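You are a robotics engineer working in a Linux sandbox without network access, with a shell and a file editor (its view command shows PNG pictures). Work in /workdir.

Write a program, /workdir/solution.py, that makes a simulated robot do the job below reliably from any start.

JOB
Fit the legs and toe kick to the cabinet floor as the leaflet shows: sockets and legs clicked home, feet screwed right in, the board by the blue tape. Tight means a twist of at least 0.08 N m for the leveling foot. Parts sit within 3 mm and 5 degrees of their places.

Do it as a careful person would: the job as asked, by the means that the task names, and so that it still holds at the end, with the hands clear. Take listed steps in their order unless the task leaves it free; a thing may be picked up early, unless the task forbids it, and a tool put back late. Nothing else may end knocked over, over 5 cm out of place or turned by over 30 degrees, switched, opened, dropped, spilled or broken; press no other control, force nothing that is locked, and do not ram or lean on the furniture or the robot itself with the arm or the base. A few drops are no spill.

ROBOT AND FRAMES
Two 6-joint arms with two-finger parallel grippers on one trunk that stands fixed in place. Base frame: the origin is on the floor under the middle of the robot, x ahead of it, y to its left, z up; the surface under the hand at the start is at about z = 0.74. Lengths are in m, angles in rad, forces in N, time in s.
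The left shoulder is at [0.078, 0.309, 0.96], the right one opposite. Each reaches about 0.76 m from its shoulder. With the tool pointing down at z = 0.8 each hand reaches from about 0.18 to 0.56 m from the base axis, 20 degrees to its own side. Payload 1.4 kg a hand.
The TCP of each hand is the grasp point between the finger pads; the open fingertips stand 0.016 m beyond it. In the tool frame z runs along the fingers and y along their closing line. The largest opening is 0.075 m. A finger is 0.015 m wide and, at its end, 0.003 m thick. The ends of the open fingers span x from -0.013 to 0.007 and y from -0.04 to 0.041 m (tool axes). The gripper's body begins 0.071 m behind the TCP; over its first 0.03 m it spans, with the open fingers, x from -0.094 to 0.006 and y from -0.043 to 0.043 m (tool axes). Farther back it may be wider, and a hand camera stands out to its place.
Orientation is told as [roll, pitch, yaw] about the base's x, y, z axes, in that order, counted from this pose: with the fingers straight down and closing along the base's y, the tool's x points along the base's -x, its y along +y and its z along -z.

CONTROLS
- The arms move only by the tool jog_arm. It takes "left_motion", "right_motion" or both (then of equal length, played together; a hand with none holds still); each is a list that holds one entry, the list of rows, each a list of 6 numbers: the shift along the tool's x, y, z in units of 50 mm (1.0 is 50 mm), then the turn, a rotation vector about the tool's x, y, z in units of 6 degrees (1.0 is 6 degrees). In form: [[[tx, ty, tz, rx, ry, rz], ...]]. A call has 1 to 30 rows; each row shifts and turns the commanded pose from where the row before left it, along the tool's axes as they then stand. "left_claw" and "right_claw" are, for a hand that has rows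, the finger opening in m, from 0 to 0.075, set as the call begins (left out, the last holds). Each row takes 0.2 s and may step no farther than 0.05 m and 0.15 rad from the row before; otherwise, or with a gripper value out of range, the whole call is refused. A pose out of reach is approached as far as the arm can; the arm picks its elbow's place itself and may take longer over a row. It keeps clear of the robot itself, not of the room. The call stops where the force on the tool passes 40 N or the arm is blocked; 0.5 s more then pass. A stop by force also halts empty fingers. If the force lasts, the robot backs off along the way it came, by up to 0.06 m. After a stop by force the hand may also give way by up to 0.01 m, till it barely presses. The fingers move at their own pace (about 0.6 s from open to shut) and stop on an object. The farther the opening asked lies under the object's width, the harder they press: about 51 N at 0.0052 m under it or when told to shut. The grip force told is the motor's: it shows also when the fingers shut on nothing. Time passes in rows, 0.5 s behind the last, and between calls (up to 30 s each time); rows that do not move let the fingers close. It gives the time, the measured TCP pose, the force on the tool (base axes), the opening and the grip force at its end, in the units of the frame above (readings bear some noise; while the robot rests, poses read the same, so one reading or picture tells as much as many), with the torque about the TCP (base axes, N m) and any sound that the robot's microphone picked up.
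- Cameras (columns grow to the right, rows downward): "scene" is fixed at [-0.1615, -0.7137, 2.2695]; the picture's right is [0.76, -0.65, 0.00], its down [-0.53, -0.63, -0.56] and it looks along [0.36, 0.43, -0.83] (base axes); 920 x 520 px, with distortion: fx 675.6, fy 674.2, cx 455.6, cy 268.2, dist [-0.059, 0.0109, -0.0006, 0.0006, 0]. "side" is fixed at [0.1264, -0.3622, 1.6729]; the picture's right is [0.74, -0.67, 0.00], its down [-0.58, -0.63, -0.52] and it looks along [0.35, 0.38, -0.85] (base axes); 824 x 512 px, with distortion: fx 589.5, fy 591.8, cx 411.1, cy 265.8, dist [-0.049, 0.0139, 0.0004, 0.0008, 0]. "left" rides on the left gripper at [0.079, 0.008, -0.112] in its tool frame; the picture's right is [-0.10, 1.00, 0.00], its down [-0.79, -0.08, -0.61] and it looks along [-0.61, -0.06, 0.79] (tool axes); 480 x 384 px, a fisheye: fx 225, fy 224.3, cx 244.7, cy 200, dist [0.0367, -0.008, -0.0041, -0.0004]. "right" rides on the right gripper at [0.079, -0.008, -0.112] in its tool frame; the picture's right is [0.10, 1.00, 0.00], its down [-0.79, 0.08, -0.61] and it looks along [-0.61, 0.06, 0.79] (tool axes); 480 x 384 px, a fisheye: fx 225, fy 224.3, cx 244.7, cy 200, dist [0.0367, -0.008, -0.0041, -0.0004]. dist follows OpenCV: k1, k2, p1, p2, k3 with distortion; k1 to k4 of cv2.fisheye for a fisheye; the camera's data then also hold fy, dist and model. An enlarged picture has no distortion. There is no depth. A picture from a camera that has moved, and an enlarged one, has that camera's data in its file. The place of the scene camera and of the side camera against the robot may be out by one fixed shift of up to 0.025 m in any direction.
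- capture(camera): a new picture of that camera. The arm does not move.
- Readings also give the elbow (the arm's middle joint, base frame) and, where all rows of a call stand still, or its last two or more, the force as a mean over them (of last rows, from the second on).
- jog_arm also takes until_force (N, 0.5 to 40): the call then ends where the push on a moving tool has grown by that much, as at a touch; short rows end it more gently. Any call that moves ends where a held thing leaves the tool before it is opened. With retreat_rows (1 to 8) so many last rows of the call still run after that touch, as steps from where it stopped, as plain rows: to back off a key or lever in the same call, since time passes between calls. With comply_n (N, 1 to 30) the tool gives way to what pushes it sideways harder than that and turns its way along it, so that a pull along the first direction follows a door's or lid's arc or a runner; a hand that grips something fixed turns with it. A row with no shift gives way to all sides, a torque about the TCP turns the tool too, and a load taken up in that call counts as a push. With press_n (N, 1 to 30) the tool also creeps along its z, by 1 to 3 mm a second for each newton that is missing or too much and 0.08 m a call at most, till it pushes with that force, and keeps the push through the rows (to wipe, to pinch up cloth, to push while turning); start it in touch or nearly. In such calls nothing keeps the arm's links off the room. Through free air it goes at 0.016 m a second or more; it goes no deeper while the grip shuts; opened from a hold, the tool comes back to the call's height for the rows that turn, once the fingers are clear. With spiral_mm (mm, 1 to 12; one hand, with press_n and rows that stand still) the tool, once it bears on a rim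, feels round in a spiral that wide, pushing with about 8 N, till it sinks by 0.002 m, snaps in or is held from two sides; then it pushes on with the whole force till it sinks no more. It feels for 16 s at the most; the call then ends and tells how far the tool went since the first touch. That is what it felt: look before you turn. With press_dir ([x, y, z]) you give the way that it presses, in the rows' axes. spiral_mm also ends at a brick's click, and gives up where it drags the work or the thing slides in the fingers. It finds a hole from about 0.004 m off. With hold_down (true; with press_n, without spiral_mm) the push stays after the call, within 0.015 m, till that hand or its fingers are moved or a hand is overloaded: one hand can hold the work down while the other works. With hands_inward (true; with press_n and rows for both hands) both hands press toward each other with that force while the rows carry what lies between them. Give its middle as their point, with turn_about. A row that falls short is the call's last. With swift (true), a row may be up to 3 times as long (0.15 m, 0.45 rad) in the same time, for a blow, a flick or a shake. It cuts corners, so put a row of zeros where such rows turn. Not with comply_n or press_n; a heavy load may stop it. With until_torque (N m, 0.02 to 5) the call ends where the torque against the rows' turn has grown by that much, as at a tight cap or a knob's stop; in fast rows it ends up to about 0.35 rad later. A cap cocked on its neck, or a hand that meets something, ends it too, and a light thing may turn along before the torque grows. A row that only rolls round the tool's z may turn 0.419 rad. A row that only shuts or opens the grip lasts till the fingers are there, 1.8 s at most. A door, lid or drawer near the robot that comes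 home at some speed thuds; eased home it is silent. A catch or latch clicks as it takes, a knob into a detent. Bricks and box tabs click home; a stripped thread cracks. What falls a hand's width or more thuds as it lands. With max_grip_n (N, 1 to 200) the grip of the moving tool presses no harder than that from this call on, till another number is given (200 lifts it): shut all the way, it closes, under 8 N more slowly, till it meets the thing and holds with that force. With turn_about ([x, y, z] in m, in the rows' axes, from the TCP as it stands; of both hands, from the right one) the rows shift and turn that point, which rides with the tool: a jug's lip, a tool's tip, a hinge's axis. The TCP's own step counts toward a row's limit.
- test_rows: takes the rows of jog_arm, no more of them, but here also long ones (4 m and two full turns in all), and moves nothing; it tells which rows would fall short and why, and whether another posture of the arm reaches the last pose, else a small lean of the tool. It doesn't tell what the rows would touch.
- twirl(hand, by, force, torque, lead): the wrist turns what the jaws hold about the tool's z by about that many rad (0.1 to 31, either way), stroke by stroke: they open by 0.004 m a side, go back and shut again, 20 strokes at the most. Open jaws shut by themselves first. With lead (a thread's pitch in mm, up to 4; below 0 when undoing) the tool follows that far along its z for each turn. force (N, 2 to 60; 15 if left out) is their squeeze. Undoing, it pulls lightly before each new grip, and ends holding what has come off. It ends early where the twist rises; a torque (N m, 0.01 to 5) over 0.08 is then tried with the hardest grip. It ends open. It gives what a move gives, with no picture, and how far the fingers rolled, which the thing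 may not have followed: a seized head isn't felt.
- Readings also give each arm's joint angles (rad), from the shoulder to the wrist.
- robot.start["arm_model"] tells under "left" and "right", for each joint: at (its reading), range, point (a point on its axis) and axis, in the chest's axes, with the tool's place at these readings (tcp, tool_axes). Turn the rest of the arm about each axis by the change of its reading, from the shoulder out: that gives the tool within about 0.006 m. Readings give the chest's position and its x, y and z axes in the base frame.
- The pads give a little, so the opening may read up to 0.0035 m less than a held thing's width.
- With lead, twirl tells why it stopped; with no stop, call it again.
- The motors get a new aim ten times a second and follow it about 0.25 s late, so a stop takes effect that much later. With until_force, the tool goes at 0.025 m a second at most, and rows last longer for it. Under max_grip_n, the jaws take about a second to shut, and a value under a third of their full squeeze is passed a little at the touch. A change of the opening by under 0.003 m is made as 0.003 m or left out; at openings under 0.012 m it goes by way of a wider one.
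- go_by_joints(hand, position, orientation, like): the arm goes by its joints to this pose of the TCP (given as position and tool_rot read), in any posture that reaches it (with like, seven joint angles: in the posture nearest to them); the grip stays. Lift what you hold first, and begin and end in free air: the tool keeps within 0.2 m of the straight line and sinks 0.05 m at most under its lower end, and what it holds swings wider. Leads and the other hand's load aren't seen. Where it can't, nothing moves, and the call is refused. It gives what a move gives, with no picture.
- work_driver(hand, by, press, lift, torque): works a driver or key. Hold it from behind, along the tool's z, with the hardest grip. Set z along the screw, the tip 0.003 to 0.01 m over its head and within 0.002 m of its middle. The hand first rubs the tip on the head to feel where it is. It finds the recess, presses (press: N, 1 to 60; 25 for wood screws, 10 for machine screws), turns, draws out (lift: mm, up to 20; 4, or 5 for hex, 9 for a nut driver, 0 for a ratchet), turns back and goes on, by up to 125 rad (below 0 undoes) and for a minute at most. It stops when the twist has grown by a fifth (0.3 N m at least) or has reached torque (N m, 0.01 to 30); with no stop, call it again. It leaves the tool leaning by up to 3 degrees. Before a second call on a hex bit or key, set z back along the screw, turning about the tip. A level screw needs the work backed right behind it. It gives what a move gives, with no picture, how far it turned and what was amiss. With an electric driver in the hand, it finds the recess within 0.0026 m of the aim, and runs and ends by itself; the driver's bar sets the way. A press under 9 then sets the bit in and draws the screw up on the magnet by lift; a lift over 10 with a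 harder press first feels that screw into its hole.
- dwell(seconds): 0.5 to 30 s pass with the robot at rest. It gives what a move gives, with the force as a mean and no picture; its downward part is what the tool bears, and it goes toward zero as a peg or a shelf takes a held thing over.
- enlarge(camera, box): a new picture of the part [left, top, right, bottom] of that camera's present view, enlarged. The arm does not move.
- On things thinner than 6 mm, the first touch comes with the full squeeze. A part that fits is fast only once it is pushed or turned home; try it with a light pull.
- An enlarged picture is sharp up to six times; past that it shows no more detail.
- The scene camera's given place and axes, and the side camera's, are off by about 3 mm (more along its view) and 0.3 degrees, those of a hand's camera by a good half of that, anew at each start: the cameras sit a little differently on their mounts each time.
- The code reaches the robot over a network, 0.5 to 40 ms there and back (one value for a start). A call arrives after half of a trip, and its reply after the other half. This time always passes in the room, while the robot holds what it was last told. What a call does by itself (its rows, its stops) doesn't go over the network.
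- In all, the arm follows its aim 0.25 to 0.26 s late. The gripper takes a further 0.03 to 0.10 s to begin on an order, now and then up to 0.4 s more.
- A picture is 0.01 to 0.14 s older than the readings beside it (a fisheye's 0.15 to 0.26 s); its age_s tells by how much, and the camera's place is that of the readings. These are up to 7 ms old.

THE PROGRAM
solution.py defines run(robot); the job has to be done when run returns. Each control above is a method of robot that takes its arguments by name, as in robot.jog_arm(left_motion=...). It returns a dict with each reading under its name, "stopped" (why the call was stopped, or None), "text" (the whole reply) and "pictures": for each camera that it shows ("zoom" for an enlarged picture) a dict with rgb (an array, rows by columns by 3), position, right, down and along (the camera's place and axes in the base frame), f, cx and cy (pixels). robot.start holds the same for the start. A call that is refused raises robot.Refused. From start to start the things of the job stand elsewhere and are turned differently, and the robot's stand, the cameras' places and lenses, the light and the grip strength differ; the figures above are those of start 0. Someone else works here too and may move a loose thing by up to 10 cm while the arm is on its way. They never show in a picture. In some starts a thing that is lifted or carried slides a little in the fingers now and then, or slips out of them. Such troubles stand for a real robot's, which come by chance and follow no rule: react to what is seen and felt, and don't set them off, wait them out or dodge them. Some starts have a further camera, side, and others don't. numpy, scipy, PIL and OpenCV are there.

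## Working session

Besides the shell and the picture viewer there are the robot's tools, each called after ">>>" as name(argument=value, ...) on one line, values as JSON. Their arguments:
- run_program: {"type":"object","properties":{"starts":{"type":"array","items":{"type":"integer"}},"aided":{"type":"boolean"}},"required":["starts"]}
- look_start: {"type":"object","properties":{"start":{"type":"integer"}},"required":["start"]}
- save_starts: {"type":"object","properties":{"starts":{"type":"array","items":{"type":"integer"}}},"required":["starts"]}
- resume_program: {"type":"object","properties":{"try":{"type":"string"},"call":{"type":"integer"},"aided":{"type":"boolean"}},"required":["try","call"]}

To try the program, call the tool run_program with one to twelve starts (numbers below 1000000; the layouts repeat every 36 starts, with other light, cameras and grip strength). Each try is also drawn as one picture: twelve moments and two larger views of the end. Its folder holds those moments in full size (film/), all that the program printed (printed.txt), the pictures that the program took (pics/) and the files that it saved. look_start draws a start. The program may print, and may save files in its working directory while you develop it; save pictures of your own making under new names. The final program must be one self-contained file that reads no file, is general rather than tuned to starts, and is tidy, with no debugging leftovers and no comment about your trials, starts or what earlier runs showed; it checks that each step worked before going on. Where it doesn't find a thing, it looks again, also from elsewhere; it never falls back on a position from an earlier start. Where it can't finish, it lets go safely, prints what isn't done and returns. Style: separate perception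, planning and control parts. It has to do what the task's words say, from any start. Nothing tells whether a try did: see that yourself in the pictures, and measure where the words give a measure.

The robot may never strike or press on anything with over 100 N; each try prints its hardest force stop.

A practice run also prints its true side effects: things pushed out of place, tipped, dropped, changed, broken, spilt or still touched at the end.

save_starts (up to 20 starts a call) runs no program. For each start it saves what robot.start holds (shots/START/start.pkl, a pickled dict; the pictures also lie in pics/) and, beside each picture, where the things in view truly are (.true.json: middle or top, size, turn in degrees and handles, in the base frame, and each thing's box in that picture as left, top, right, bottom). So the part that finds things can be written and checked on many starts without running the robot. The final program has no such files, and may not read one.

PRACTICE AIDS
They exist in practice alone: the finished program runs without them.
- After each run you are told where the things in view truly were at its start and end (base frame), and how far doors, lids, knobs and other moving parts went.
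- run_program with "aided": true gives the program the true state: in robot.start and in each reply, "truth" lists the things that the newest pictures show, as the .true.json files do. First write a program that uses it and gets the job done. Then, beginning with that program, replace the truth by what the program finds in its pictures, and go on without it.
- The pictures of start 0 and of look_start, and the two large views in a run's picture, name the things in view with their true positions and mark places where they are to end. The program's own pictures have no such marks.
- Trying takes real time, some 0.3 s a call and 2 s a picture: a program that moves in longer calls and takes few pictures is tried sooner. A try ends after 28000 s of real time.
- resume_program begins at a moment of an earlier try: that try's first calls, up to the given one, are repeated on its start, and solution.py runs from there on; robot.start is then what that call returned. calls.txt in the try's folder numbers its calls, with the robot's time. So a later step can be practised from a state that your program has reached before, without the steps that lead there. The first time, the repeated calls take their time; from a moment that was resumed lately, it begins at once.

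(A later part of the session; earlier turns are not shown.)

```bash
cd /workdir && wc src/*.py && cat src/a_base.py && cat src/d_act.py
```

```text
   471   3246  23473 src/a_base.py
   429   3037  24948 src/b_see.py
   440   3416  26486 src/c_plan.py
   261   1602  14310 src/d_act.py
   381   2509  22595 src/e_job.py
   454   2701  23213 src/f_fit.py
   157    616   6580 src/g_job.py
  2593  17127 141605 total
"""Fit four sockets, two clips, four legs, four feet and the toe kick board to a cabinet floor.

The file has five parts: geometry and models, perception, planning, control, and the job itself.
Lengths are in metres and angles in radians; a pose is a 4 x 4 matrix in the base frame.
"""
import itertools
from contextlib import contextmanager, suppress
from dataclasses import dataclass

import cv2
import numpy as np
from scipy.ndimage import gaussian_filter1d
from scipy.optimize import least_squares
from scipy.spatial.transform import Rotation

# ======================================================================================
# Geometry and models
# ======================================================================================

MM = 0.001
DEG = np.pi / 180
UP = np.array([0.0, 0.0, 1.0])
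TABLE_Z = 0.74
PANEL_Z = 0.758


class Setback(Exception):
    """A step did not work out; it may be tried again."""


def unit(vectors):
    return vectors / (np.linalg.norm(vectors, axis=-1, keepdims=True) + 1e-12)


def wrap(angle):
    return (angle + np.pi) % (2 * np.pi) - np.pi


def shift(x=0.0, y=0.0, z=0.0):
    """Translation, or a stack of them."""
    offset = np.stack(np.broadcast_arrays(x, y, z), -1)
    poses = np.tile(np.eye(4), offset.shape[:-1] + (1, 1))
    poses[..., :3, 3] = offset
    return poses


def turn(axis, angle):
    """Rotation about the axis 'x', 'y' or 'z', or a stack of them."""
    i, j = {"x": (1, 2), "y": (2, 0), "z": (0, 1)}[axis]
    poses = np.tile(np.eye(4), np.shape(angle) + (1, 1))
    poses[..., i, i] = poses[..., j, j] = np.cos(angle)
    poses[..., j, i] = np.sin(angle)
    poses[..., i, j] = -np.sin(angle)
    return poses


FINGERS_DOWN = turn("y", np.pi)
inverse = np.linalg.inv


def apply(pose, points):
    return points @ np.swapaxes(pose[..., :3, :3], -1, -2) + (pose[:3, 3] if pose.ndim == 2 else pose[..., None, :3, 3])


def place_of(pose):
    return pose[..., :3, 3]


def yaw_of(pose):
    return np.arctan2(pose[1, 0], pose[0, 0])


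def rotation_vector(matrix):
    return Rotation.from_matrix(matrix[..., :3, :3]).as_rotvec()


def moved(pose, twist, pivot=None):
    """The pose turned by twist[3:] about the pivot (its own origin if none) and shifted by twist[:3]."""
    pivot = place_of(pose) if pivot is None else pivot
    motion = np.eye(4)
    motion[:3, :3] = Rotation.from_rotvec(twist[3:]).as_matrix()
    motion[:3, 3] = pivot + twist[:3] - motion[:3, :3] @ pivot
    return motion @ pose


def twist_between(start, end):
    """The twist for which moved(start, twist) is end."""
    return np.concatenate([place_of(end) - place_of(start), rotation_vector(end @ inverse(start))], -1)


def between(start, end, length, angle):
    """Evenly spaced poses after the start and up to the end, no farther apart than the length and the angle."""
    twist = twist_between(start, end)
    count = 1 + int(max(np.linalg.norm(twist[:3]) / length, np.linalg.norm(twist[3:]) / angle))
    return [moved(start, twist * (k + 1) / count) for k in range(count)]


def turn_between(start, end):
    """The shortest rotation vector that takes one direction to another."""
    axis = np.cross(start, end)
    return unit(axis) * np.arctan2(np.linalg.norm(axis), start @ end)


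def lean_of(pose, other=np.eye(4)):
    """The angle between the z axes of two poses."""
    return np.arccos(np.clip(pose[:3, 2] @ other[:3, 2], -1, 1))


def level(pose, height):
    """The upright pose with the same place and heading, at the given height."""
    return shift(pose[0, 3], pose[1, 3], height) @ turn("z", yaw_of(pose))


class Solid:
    """A box, or the upright cylinder that fits into it; given in millimetres."""

    def __init__(self, x, y, z, round_=False):
        low, high = np.array([x, y, z], float).T * MM
        self.middle, self.half, self.round = (low + high) / 2, (high - low) / 2, round_

    def distance(self, points):
        """Signed distance of points from the surface."""
        over = np.abs(points - self.middle)
        if self.round:
            over = [np.hypot(over[..., 0], over[..., 1]) - self.half[0], over[..., 2] - self.half[2]]
        else:
            over = [over[..., i] - self.half[i] for i in range(3)]
        return np.sqrt(sum(np.maximum(o, 0) ** 2 for o in over)) + np.minimum(np.maximum.reduce(over), 0)

    def entry(self, eye, rays, shrink):
        """Multiple of each ray at which it enters the solid; infinite where it misses."""
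        eye, half = eye - self.middle, self.half - shrink
        rays = np.where(np.abs(rays) < 1e-9, 1e-9, rays)
        near, far = (-np.sign(rays) * half - eye) / rays, (np.sign(rays) * half - eye) / rays
        if self.round:
            square, along = (rays[:, :2] ** 2).sum(1), rays[:, :2] @ eye[:2]
            root = along ** 2 - square * (eye[:2] @ eye[:2] - half[0] ** 2)
            reach = np.sign(root) * np.sqrt(np.abs(root))
            near[:, 0], far[:, 0] = (-along - reach) / square, (-along + reach) / square
        near, far = near.max(1), far.min(1)
        return np.where((near < far) & (far > 0), near, np.inf)

    def corners(self):
        if self.round:
            ring = circle(self.half[0] / MM, 0, 24)[:, :3]
            return np.vstack([ring - self.half * UP, ring + self.half * UP]) + self.middle
        return self.middle + self.half * np.array(list(itertools.product((-1, 1), repeat=3)))

    def edges(self, spacing):
        """Points along the sharp edges, each with its tangent."""
        if self.round:
            radius = self.half[0] / MM
            return np.vstack([circle(radius, (self.middle[2] + side * self.half[2]) / MM, int(6.3 * radius / spacing))
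                              for side in (-1, 1)])
        return np.vstack([line(a / MM, b / MM, spacing) for a, b in itertools.combinations(self.corners(), 2)
                          if np.count_nonzero(a - b) == 1 and np.linalg.norm(a - b) > 8 * MM])


def cylinder(radius, bottom, top):
    return Solid((-radius, radius), (-radius, radius), (bottom, top), round_=True)


def circle(radius, height, count, middle=(0, 0)):
    """Rows of point and tangent, anticlockwise round a level circle given in millimetres."""
    angle = (np.arange(count) + 0.5) * 2 * np.pi / count
    cos, sin = np.cos(angle), np.sin(angle)
    points = np.c_[middle[0] + radius * cos, middle[1] + radius * sin, np.full(count, height)]
    return np.c_[points * MM, -sin, cos, np.zeros(count)]


def line(start, end, spacing):
    """Rows of point and tangent along a straight edge given in millimetres."""
    start, span = np.array(start, float), np.subtract(end, start)
    count = max(2, int(np.linalg.norm(span) / spacing))
    points = start + (np.arange(count)[:, None] + 0.5) / count * span
    return np.c_[points * MM, np.tile(unit(span), (count, 1))]


def rectangle(x, y, spacing, z=0):
    corners = [(x[0], y[0], z), (x[1], y[0], z), (x[1], y[1], z), (x[0], y[1], z)]
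    return np.vstack([line(corners[i - 1], corners[i], spacing) for i in range(4)])


def reverse(edges):
    return edges * [1, 1, 1, -1, -1, -1]


class Shape:
    """A kind of thing: its solids, the edges that a camera sees on it and how it may come to rest.

    Each tint weighs the logarithms of red, green and blue so that the thing stands out from some
    background. A flat shape is seen by its marks alone, which have the thing on their left.
    Besides upright, it may rest in the attitudes that a tilt and a spin before it give, in degrees.
    """

    def __init__(self, name, solids, tints=(0, 0, 0), marks=(), spacing=3.0, flat=False, rests=()):
        self.name, self.solids, self.flat = name, solids, flat
        self.tints, self.spacing = np.array(tints, np.float32, ndmin=2), spacing
        self.rests = [turn("y", tilt * DEG) @ turn("z", spin * DEG) for tilt, spin in [(0, 0), *rests]]
        self.edges = np.vstack(list(marks) + ([] if flat else [solid.edges(spacing) for solid in solids]))
        self.corners = np.vstack([solid.corners() for solid in solids])
        self.middle = (self.corners.min(0) + self.corners.max(0)) / 2
        self.radius = np.linalg.norm(self.corners - self.middle, axis=1).max()
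        self.round = all(solid.round for solid in solids)
        if solids[0].round:
            self.middle = self.middle * UP

    def distance(self, points):
        return np.minimum.reduce([solid.distance(points) for solid in self.solids])

    def entry(self, eye, rays, shrink=0.0):
        return np.minimum.reduce([solid.entry(eye, rays, shrink) for solid in self.solids])

    def contrast(self, change):
        """How well a change of the colours' logarithms suits a step from the background onto this shape."""
        return (change @ self.tints.T).max(-1)

    def resting(self, spot, support, rest, yaw=0.0):
        """The pose in which it rests in that attitude on a level support, with its middle over the spot."""
        pose = turn("z", yaw) @ rest
        return shift(*(spot[:2] - apply(pose, self.middle)[:2]), support - apply(pose, self.corners)[:, 2].min()) @ pose


# Holes in the panel's frame: x along its length, y toward the blue tape, z up from its top face.
HOLES = {"left tape-side": (-155, 78), "right tape-side": (155, 78), "left plain": (-155, -78), "right plain": (155, -78)}
CLIP_HOLES = [name for name, (_, y) in HOLES.items() if y > 0]
DARK = [(-0.4, -0.4, -0.4), (-1.2, -0.3, 0.7)]

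PANEL = Shape("cabinet floor", [Solid((-205, 205), (-135, 135), (-18, 0))], [(0.6, 0, 1.4), (-2, 0, 2)], flat=True, marks=[
    *[rectangle((-205, 205), (-135, 135), 5, z) for z in (0, -18)], reverse(rectangle((-100, 100), (75, 99), 5)),
    *[reverse(circle(7.4, 0, 14, hole)) for hole in HOLES.values()]])
SOCKET = Shape("socket", [cylinder(21, 18, 42.8), cylinder(27, 13.8, 18), cylinder(7, 0.7, 13.8)], DARK,
               [circle(16.4, 42.4, 30)], rests=[(32, 0), (103, 0), (180, 0)])
LEG = Shape("leg", [cylinder(16, 0.8, 79.2)], DARK, [circle(11.3, 79.2, 24)], rests=[(90, 0)])  # its upper end is the open one
LEG_FLIPPED = shift(0, 0, 80 * MM) @ turn("x", np.pi)
FOOT = Shape("foot", [cylinder(25.3, 25, 37.8), cylinder(10.9, 0.8, 25)], [(-3, 0, 3), (-3, -1.5, 3)],
             [circle(15.7, 38, 30)], rests=[(60, 0), (180, 0)])
CLIP = Shape("clip", [cylinder(25.5, 0, 18)] + [Solid((-12, 12), y, (0, top)) for y, top in [
    ((27.2, 48.5), 4), ((27.2, 31.2), 24), ((44.5, 48.5), 24), ((27.2, 28), 30.2), ((47.7, 48.5), 30.2)]],
    (4, -4, 0), [circle(21.5, 18, 40)], rests=[(90, -17), (90, -163), (167, 90), (90, -90)])
CLIP_RING, CLIP_CHANNEL = Shape("ring", CLIP.solids[:1], CLIP.tints), Shape("channel", CLIP.solids[1:], CLIP.tints)
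BOARD = Shape("board", [Solid((-205, 205), (-6, 6), (0, 88))], (1, -2.6, 0), spacing=6)
LEAFLET = Shape("leaflet", [Solid((-215, 215), (-25, 305), (-110, 6))], (0.6, 0, 1.4), [rectangle((-210, 210), (0, 297), 6)], 6, flat=True)
LEAFLET_LEAN = shift(0, 0, 18 * MM) @ turn("x", 61 * DEG)
RACK = Shape("rack", [Solid((-19, 19), (-175, 175), (0, 15))], spacing=99)
ROBOT_BEAM = Shape("robot", [Solid((-100, 155), (-420, 420), (770, 865)), Solid((-100, 40), (-60, 60), (770, 1600))], spacing=999)

# Height of each part's origin over the panel when it is home, and how deep it goes into what takes it.
HOME_HEIGHT = {SOCKET: -13 * MM, CLIP: 5 * MM, LEG: 5 * MM, FOOT: 61 * MM, BOARD: 9 * MM}
DEPTH = {SOCKET: 13 * MM, CLIP: 25 * MM, LEG: 25 * MM, FOOT: 24 * MM, BOARD: 27 * MM}
PLACES = {SOCKET: list(HOLES), CLIP: CLIP_HOLES, LEG: list(HOLES), FOOT: list(HOLES), BOARD: [None]}  # in the leaflet's order
CLICKING = (SOCKET, LEG)
RECEIVER = {CLIP: SOCKET, LEG: SOCKET, FOOT: LEG}
TIPS = {BOARD: np.array([(-0.155, 0, 0), (0.155, 0, 0)])}  # the points that go in first, where that is not the origin
RACK_SPAN = 536 * MM  # between the two strips in which sockets and feet are laid out
CHANNEL = 37.8 * MM  # from the middle of a clip's ring to the middle of its channel
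CLIP_LEAD = 3 * DEG  # a clip is set this far anticlockwise of its home, since tightening the foot takes it along
THREAD_LENGTH, THREAD_PITCH = 9 * MM, 3 * MM
FOOT_WIDTH, FOOT_GRIP = 50.5 * MM, 31.5 * MM  # of the rim by which a foot is turned, and its height on the foot


@dataclass(eq=False)
class Thing:
    shape: Shape
    pose: np.ndarray
    ends_known: bool = True  # false for a leg that may lie the other way round

    @property
    def middle(self):
        return apply(self.pose, self.shape.middle)

    def sunk_into(self, home):
        """Whether it stands in that home, if not all the way down."""
        x, y, z = place_of(inverse(home) @ self.pose)
        return np.hypot(x, y) < 6 * MM and z < DEPTH[self.shape] - 3 * MM and lean_of(self.pose, home) < 7 * DEG


class World:
    """What the robot believes to be where."""

    def __init__(self):
        self.panel = None
        self.loose = []
        self.fitted = {}  # (shape, hole) -> Thing; the board has no hole
        self.last_seen = None  # where a part that has gone astray was last seen
        self.turned = dict.fromkeys(HOLES, 0.0)  # how far each foot has been turned
        self.tight = set()  # the holes whose feet are tight
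        self.screwed = set()  # those at which, besides, any clip stands right
        self.fixtures = [Thing(ROBOT_BEAM, np.eye(4))]
        self.ground = TABLE_Z + 0.09  # the hands stay over this height until the table has been looked over

    def things(self, without=()):
        every = self.fixtures + self.loose + list(self.fitted.values()) + ([self.panel] if self.panel else [])
        return [thing for thing in every if thing not in without]

    @contextmanager
    def hands_over(self, height):
        """Keep the hands that far over the table, on which things may stand unknown."""
        ground, self.ground = self.ground, max(self.ground, TABLE_Z + height)
        try:
            yield
        finally:
            self.ground = ground

    def lose(self, thing):
        """Strike a thing off, to be looked for again."""
        self.loose = [other for other in self.loose if other is not thing]
        self.last_seen = thing.middle

    def unfit(self, shape, hole):
        """Note that a part is not home, though it should still be at its place."""
        self.loose.append(self.fitted.pop((shape, hole)))

    def at_hand(self, shape):
        return [thing for thing in self.loose if thing.shape is shape]

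    def missing(self, shape):
        """How many parts of a shape are not accounted for."""
        return len(PLACES[shape]) - sum(thing.shape is shape for thing in self.things())

    def home(self, shape, hole):
        """The pose in which a part is to end."""
        x, y = np.array(HOLES[hole]) * MM if hole else (0.0, HOLES[CLIP_HOLES[0]][1] * MM + CHANNEL)
< truncated lines 333-468 >
...+ np.sqrt(np.maximum(half ** 2 - self.straightest(joints) ** 4, 0)) - 0.05, 0))
        return joints + np.minimum(bend - folded, 0) * self.FOLD

    def camera_pose(self, joints, mount):
        return self.true_pose(joints) @ moved(mount, self.errors[11:])

    def low(self, joints):
        """The lower ends of the joints' useful ranges near that posture."""
        return np.maximum(self.LOW, np.where(self.FOLD == 1, self.BEND + self.straightest(joints), -np.inf))

    def slack(self, joints):
        """How far the nearest joint is from the end of its range."""
        return np.minimum(joints - self.low(joints), self.HIGH - joints).min(-1)


# ======================================================================================
# Control
# ======================================================================================


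class Arm:
    """Moves one arm and reads its senses. aim is the pose that its motors were last told."""

    def __init__(self, robot, side):
        self.robot, self.side, self.linkage = robot, side, Linkage(side)
        self.load, self.clicks, self.pops, self.stalls = None, 0, 0, 0
        self.note(robot.start)
        self.aim, self.lag, self.bend = self.read_pose, np.zeros(6), np.zeros(6)
        picture = robot.capture(camera=side)["pictures"][side]
        self.mount = inverse(self.read_pose) @ picture_pose(picture)
        self.lens = View(picture, self.linkage, self.mount, self.width)

    def call(self, control, **arguments):
        try:
            return getattr(self.robot, control)(**arguments)
        except self.robot.Refused as refusal:
            raise Setback(f"the robot refused a call ({refusal})") from refusal

    def note(self, reply):
        def reading(name):
            return reply.get(f"{self.side}_{name}")

        self.read_pose = shift(*reading("position"))
        self.read_pose[:3, :3] = Rotation.from_euler("xyz", reading("tool_rot")).as_matrix() @ FINGERS_DOWN[:3, :3]
        self.force, self.torque = np.array(reading("mean force") or reading("force")), np.array(reading("wrist_torque"))
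        self.width, self.joints = reading("width"), self.linkage.backward(self.read_pose)
        snaps, pops = (str(reply.get("heard")).count(sound) for sound in ("snap", "pop"))
        self.clicks, self.pops = self.clicks + snaps - pops, self.pops + pops

    @property
    def pose(self):
        return self.linkage.true_pose(self.joints - self.bend)

    def play(self, poses, claw=None, rest=2, **options):
        """Send the motors' aim through these poses, a row each. Returns why it stopped early, if it did."""
        corners = [self.aim, *map(self.linkage.within_reach, poses)]
        poses = [pose for start, end in zip(corners, corners[1:]) for pose in between(start, end, 45 * MM, 0.145)] or [self.aim]
        poses += poses[-1:] * rest
        if claw is not None:
            options[f"{self.side}_claw"] = float(np.clip(claw, 0, WIDEST))
        for first in range(0, len(poses), 30):
            chunk = np.array(poses[first:first + 30])
            steps = inverse(np.concatenate([self.aim[None], chunk[:-1]])) @ chunk
            rows = np.c_[place_of(steps) / (50 * MM), rotation_vector(steps) / (6 * DEG)].round(6)
            reply = self.call("jog_arm", **{f"{self.side}_motion": [rows.tolist()]}, **options)
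            self.note(reply)
            self.aim = self.read_pose if reply["stopped"] else chunk[-1]
            if reply["stopped"]:
                return reply["stopped"]
        return None

    def glide(self, aim, step=12 * MM, **options):
        """Take the motors' aim straight to a new one."""
        return self.play(between(self.aim, aim, step, 5 * step), **options)

    def reading_at(self, pose):
        return self.linkage.forward(self.linkage.read_joints(pose))

    def steer(self, pose, step=12 * MM, dip=0.0, **options):
        """Move by as much as the tool is off the pose, whatever lies between the motors' aim and their reading.

        With a dip the tool comes down from at least that far above, so that the joints' friction has the same sense each time.
        """
        aim = moved(self.aim, twist_between(self.read_pose, self.reading_at(pose)))
        if not dip:
            return self.glide(aim, step, **options)
        above = shift(0, 0, max(dip, self.aim[2, 3] - aim[2, 3] - 3 * MM)) @ aim
        return self.play(between(self.aim, above, step, 5 * step) + between(above, aim, step, 5 * step), **options)

    def tare(self):
        """Take note of the motors' lag while the tool touches nothing. A great one means that the robot has given up the aim."""
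        if np.linalg.norm(place_of(self.aim) - place_of(self.read_pose)) > 10 * MM:
            self.aim = self.read_pose
        self.lag = twist_between(self.read_pose, self.aim)

    def bear(self, poses, pushes, point, lags, **options):
        """Lead the hand through poses while it pushes with a point of its tool frame.

        The aim leads by as much as the joints give; the push is cut down where the wrist has no room for that.
        """
        aims, linkage = [], self.linkage
        for pose, push, lag in zip(poses, pushes, lags):
            joints = linkage.read_joints(pose)
            torques = linkage.torques(joints, push, point)
            torques *= np.clip((linkage.room(joints, torques) / (linkage.MOTOR_GIVE * np.abs(torques) + 1e-9))[3:].min(), 0, 1)
            self.bend = linkage.LINK_GIVE * torques
            aims.append(moved(linkage.forward(joints + linkage.MOTOR_GIVE * torques + self.bend), lag))
        return self.play(between(self.aim, aims[0], (3 + np.linalg.norm(pushes[0]) / 5) * MM, 4 * DEG) + aims[1:], **options)

    def relax(self):
        """Take the push off whatever the hand bears on."""
        for _ in range(2):
            aim, self.bend = moved(self.linkage.forward(self.joints - self.bend), self.lag), np.zeros(6)
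            self.glide(aim, step=8 * MM, rest=0)

    def grip(self, force=200):
        self.play([], claw=0.0, rest=4, max_grip_n=force)

    def holds(self, width):
        return -4.5 * MM < self.width - width < 3 * MM

    def body(self):
        """The arm as things that may stand in the other camera's way."""
        links = link_balls(self.linkage, self.joints)[0]
        return [Thing(HAND, self.pose)] + [Thing(LINK, shift(*centre)) for centre in links]

    def travel(self, way, gaps, claw=None):
        """Follow a row of joint angles, slowly where the gaps are small. Returns whether the tool got to its end."""
        self.tare()
        poses = self.linkage.forward(way)
        twists = twist_between(poses[:-1], poses[1:])
        lengths = np.maximum(np.linalg.norm(twists[:, :3], axis=1), 0.25 * np.linalg.norm(twists[:, 3:], axis=1))
        rows = np.r_[0, np.cumsum(lengths / np.clip(0.8 * np.minimum(gaps[:-1], gaps[1:]), 8 * MM, 30 * MM))]
        marks = np.linspace(0, rows[-1], 2 + int(rows[-1]))[1:]
        poses = self.linkage.forward(np.stack([np.interp(marks, rows, angles) for angles in way.T], -1))
        stopped = self.play(poses, claw)
        self.stalls = 0 if np.linalg.norm(place_of(poses[-1]) - place_of(self.read_pose)) < 15 * MM else self.stalls + 1
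        if stopped:
            raise Setback(f"the {self.side} arm did not get through ({stopped})")
        return not self.stalls

    def unwind(self, joints):
        """Go by the joints to a posture, for an arm that no longer follows its rows."""
        pose, self.stalls = self.linkage.forward(joints), 0
        angles = Rotation.from_matrix((pose @ inverse(FINGERS_DOWN))[:3, :3]).as_euler("xyz")
        self.note(self.call("go_by_joints", hand=self.side, position=place_of(pose).tolist(), orientation=angles.tolist(),
                            like=np.insert(joints, 2, 0).tolist()))
        self.aim = self.read_pose

    def view(self, point=None, radius=0.0):
        """The whole picture of the hand's camera, or an enlarged one round a point."""
        if point is None:
            return View(self.call("capture", camera=self.side)["pictures"][self.side], self.linkage, self.mount, self.width)
        local = apply(inverse(self.linkage.camera_pose(self.joints, self.mount)), point)
        half = np.clip(radius * self.lens.focal[0] / np.linalg.norm(local), 30, 150)
        middle = np.clip(self.lens.pixels_of(local), half, self.lens.size - half)
        box = [int(round(side)) for side in (*(middle - half), *(middle + half))]
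        return View(self.call("enlarge", camera=self.side, box=box)["pictures"]["zoom"], self.linkage, self.mount, self.width)


class Plunge:
    """A hand's straight way down from where it is. It pushes with a point that is given in its tool frame."""

    def __init__(self, arm, point, down=-UP):
        arm.tare()
        self.arm, self.point, self.down, self.start = arm, point, down, arm.pose

    @property
    def depth(self):
        return (apply(self.arm.pose, self.point) - apply(self.start, self.point)) @ self.down

    def go(self, depth, force=0.0, asides=np.zeros((1, 3)), **options):
        """Go to a depth and push on from there; shifts to the side come with the push that it takes to slide."""
        poses = shift(*(depth * self.down + asides).T) @ self.start
        return self.arm.bear(poses, force * (self.down + asides / (6 * MM)), self.point, [self.arm.lag] * len(poses), **options)

    def press(self, force, done=lambda: False):
        """Raise the push step by step, to that force or until it is done."""
        for push in np.minimum(np.arange(5, force + 10, 5), force):
            if done() or self.go(self.depth, push):
                return

    def wiggle(self, force, radius):
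        """Circle under a push, so that a part that bears on a rim or is wedged finds its way in."""
        share = np.linspace(0, 1, 22)[:, None]
        asides = radius * np.sin(np.pi * share) ** 0.7 * np.c_[np.cos(5 * np.pi * share), np.sin(5 * np.pi * share), 0 * share]
        self.go(self.depth, force, asides)
        self.go(self.depth, force)


class Nudge:
    """A hand's small and exact moves with a load, which allow for the sag and the friction of each joint."""

    TRIALS = np.array([0.5, 0.6, 0.8, 1.6, 1.6, 1.6]) * DEG * np.array(list(itertools.product((-1, 1), repeat=6)))

    def __init__(self, arm):
        """Learn both from a move of all joints to and fro in free air, in the senses that swing the load least."""
        linkage, corners = arm.linkage, apply(arm.load.seat, arm.load.thing.shape.corners)
        middle, lags = linkage.backward(arm.aim), []
        swings = apply(linkage.forward(middle + self.TRIALS), corners) - apply(arm.aim, corners)
        trial = self.TRIALS[np.linalg.norm(swings, axis=2).max(1).argmin()]
        for sense in (1, -1, 0):
            arm.glide(linkage.forward(middle + sense * trial), step=3 * MM, rest=3)
            lags.append(linkage.backward(arm.aim) - arm.joints)
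        self.arm, self.sag, self.friction = arm, (lags[0] + lags[1]) / 2, np.abs(lags[0] - lags[1]) / 2

    def to(self, goal, push=np.zeros(3)):
        """Bring the load to a pose, where it is to push so with its origin."""
        arm, linkage = self.arm, self.arm.linkage
        joints = linkage.read_joints(goal @ inverse(arm.load.seat))
        torques = linkage.torques(joints, push, place_of(arm.load.seat))
        arm.bend = linkage.LINK_GIVE * torques
        senses = np.clip((joints + arm.bend - arm.joints) / (0.03 * DEG), -1, 1)
        arm.glide(linkage.forward(joints + self.sag + self.friction * senses + linkage.MOTOR_GIVE * torques + arm.bend), step=3 * MM)

    def rest(self, push=np.zeros(3)):
        """Leave the hand where it is with just that push, and with no strain that its joints' friction would not hold."""
        arm, linkage = self.arm, self.arm.linkage
        torques, arm.bend = linkage.torques(arm.joints, push, place_of(arm.load.seat)), np.zeros(6)
        arm.glide(linkage.forward(arm.joints + self.sag + linkage.MOTOR_GIVE * torques), step=3 * MM)


class Crank:
    """A hand's clockwise swing round the axis of a foot's home, which is true to its camera's view at a few angles."""

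    def __init__(self, arm, home, grasp, sweep, height):
        arm.tare()
        self.arm, self.home, self.grasp, self.sweep = arm, home, grasp, sweep
        self.point = apply(inverse(grasp), FOOT_GRIP * UP)
        self.angle, self.height, self.push, self.twists = 0.0, height, 0.0, [0.05]
        self.marks = np.linspace(0, sweep, 2 + int(sweep / (45 * DEG)))
        self.lags = np.tile(arm.lag, (len(self.marks), 1))

    def tool(self, home, angle, height):
        return home @ shift(0, 0, height) @ turn("z", -angle) @ self.grasp

    def swing(self, angle, height=None, **options):
        """Swing to an angle, and to the grasp on a foot that stands that high over its home."""
        count, height = 2 + int(abs(angle - self.angle) / (8 * DEG)), self.height if height is None else height
        angles, heights = np.linspace((self.angle, self.height), (angle, height), count).T
        lags = np.stack([np.interp(angles, self.marks, column) for column in self.lags.T], -1)
        self.angle, self.height = angle, height
        if self.arm.bear(self.tool(self.home, angles, heights), [-self.push * UP] * count, self.point, lags, **options):
            raise Setback("the hand was stopped while it turned a foot")

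    def miss(self, home):
        """The twist by which the hand is off its place round a home that its camera shows there."""
        return twist_between(self.arm.read_pose, self.arm.reading_at(self.tool(home, self.angle, self.height)))

    def rehearse(self, see_home):
        """Swing with open fingers, and learn at each mark how the aim must differ from the plan."""
        for gain, index in itertools.product((1.0, 0.5), np.roll(range(len(self.marks)), -1)):
            self.swing(self.marks[index])
            self.lags[slice(index, None) if index and gain == 1 else index] += gain * self.miss(see_home())

    def stroke(self, steps, push):
        """Grip the foot, turn it by each of the steps under a push, let go and swing back. Notes the twist after each step."""
        first = self.angle
        self.arm.grip(12 + 1.5 * push)
        if not self.arm.holds(FOOT_WIDTH):
            raise Setback("the fingers missed the foot")
        self.push = push
        for step in steps:
            self.swing(self.angle + step, max(self.height - step * THREAD_PITCH / (2 * np.pi), 0), rest=0)
            self.twists.append(self.arm.torque[2])
        self.push = 0.0
        self.swing(self.angle - Linkage.MOTOR_GIVE[5] * max(self.twists[-1] - 0.08, 0), rest=0)
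        self.swing(self.angle, claw=opening_for(FOOT_WIDTH), rest=2)
        self.swing(first)

    @property
    def added_twist(self):
        """By how much the twist has lately stood over that of the free run."""
        return np.mean(self.twists[-2:]) - np.percentile(self.twists, 30)
```

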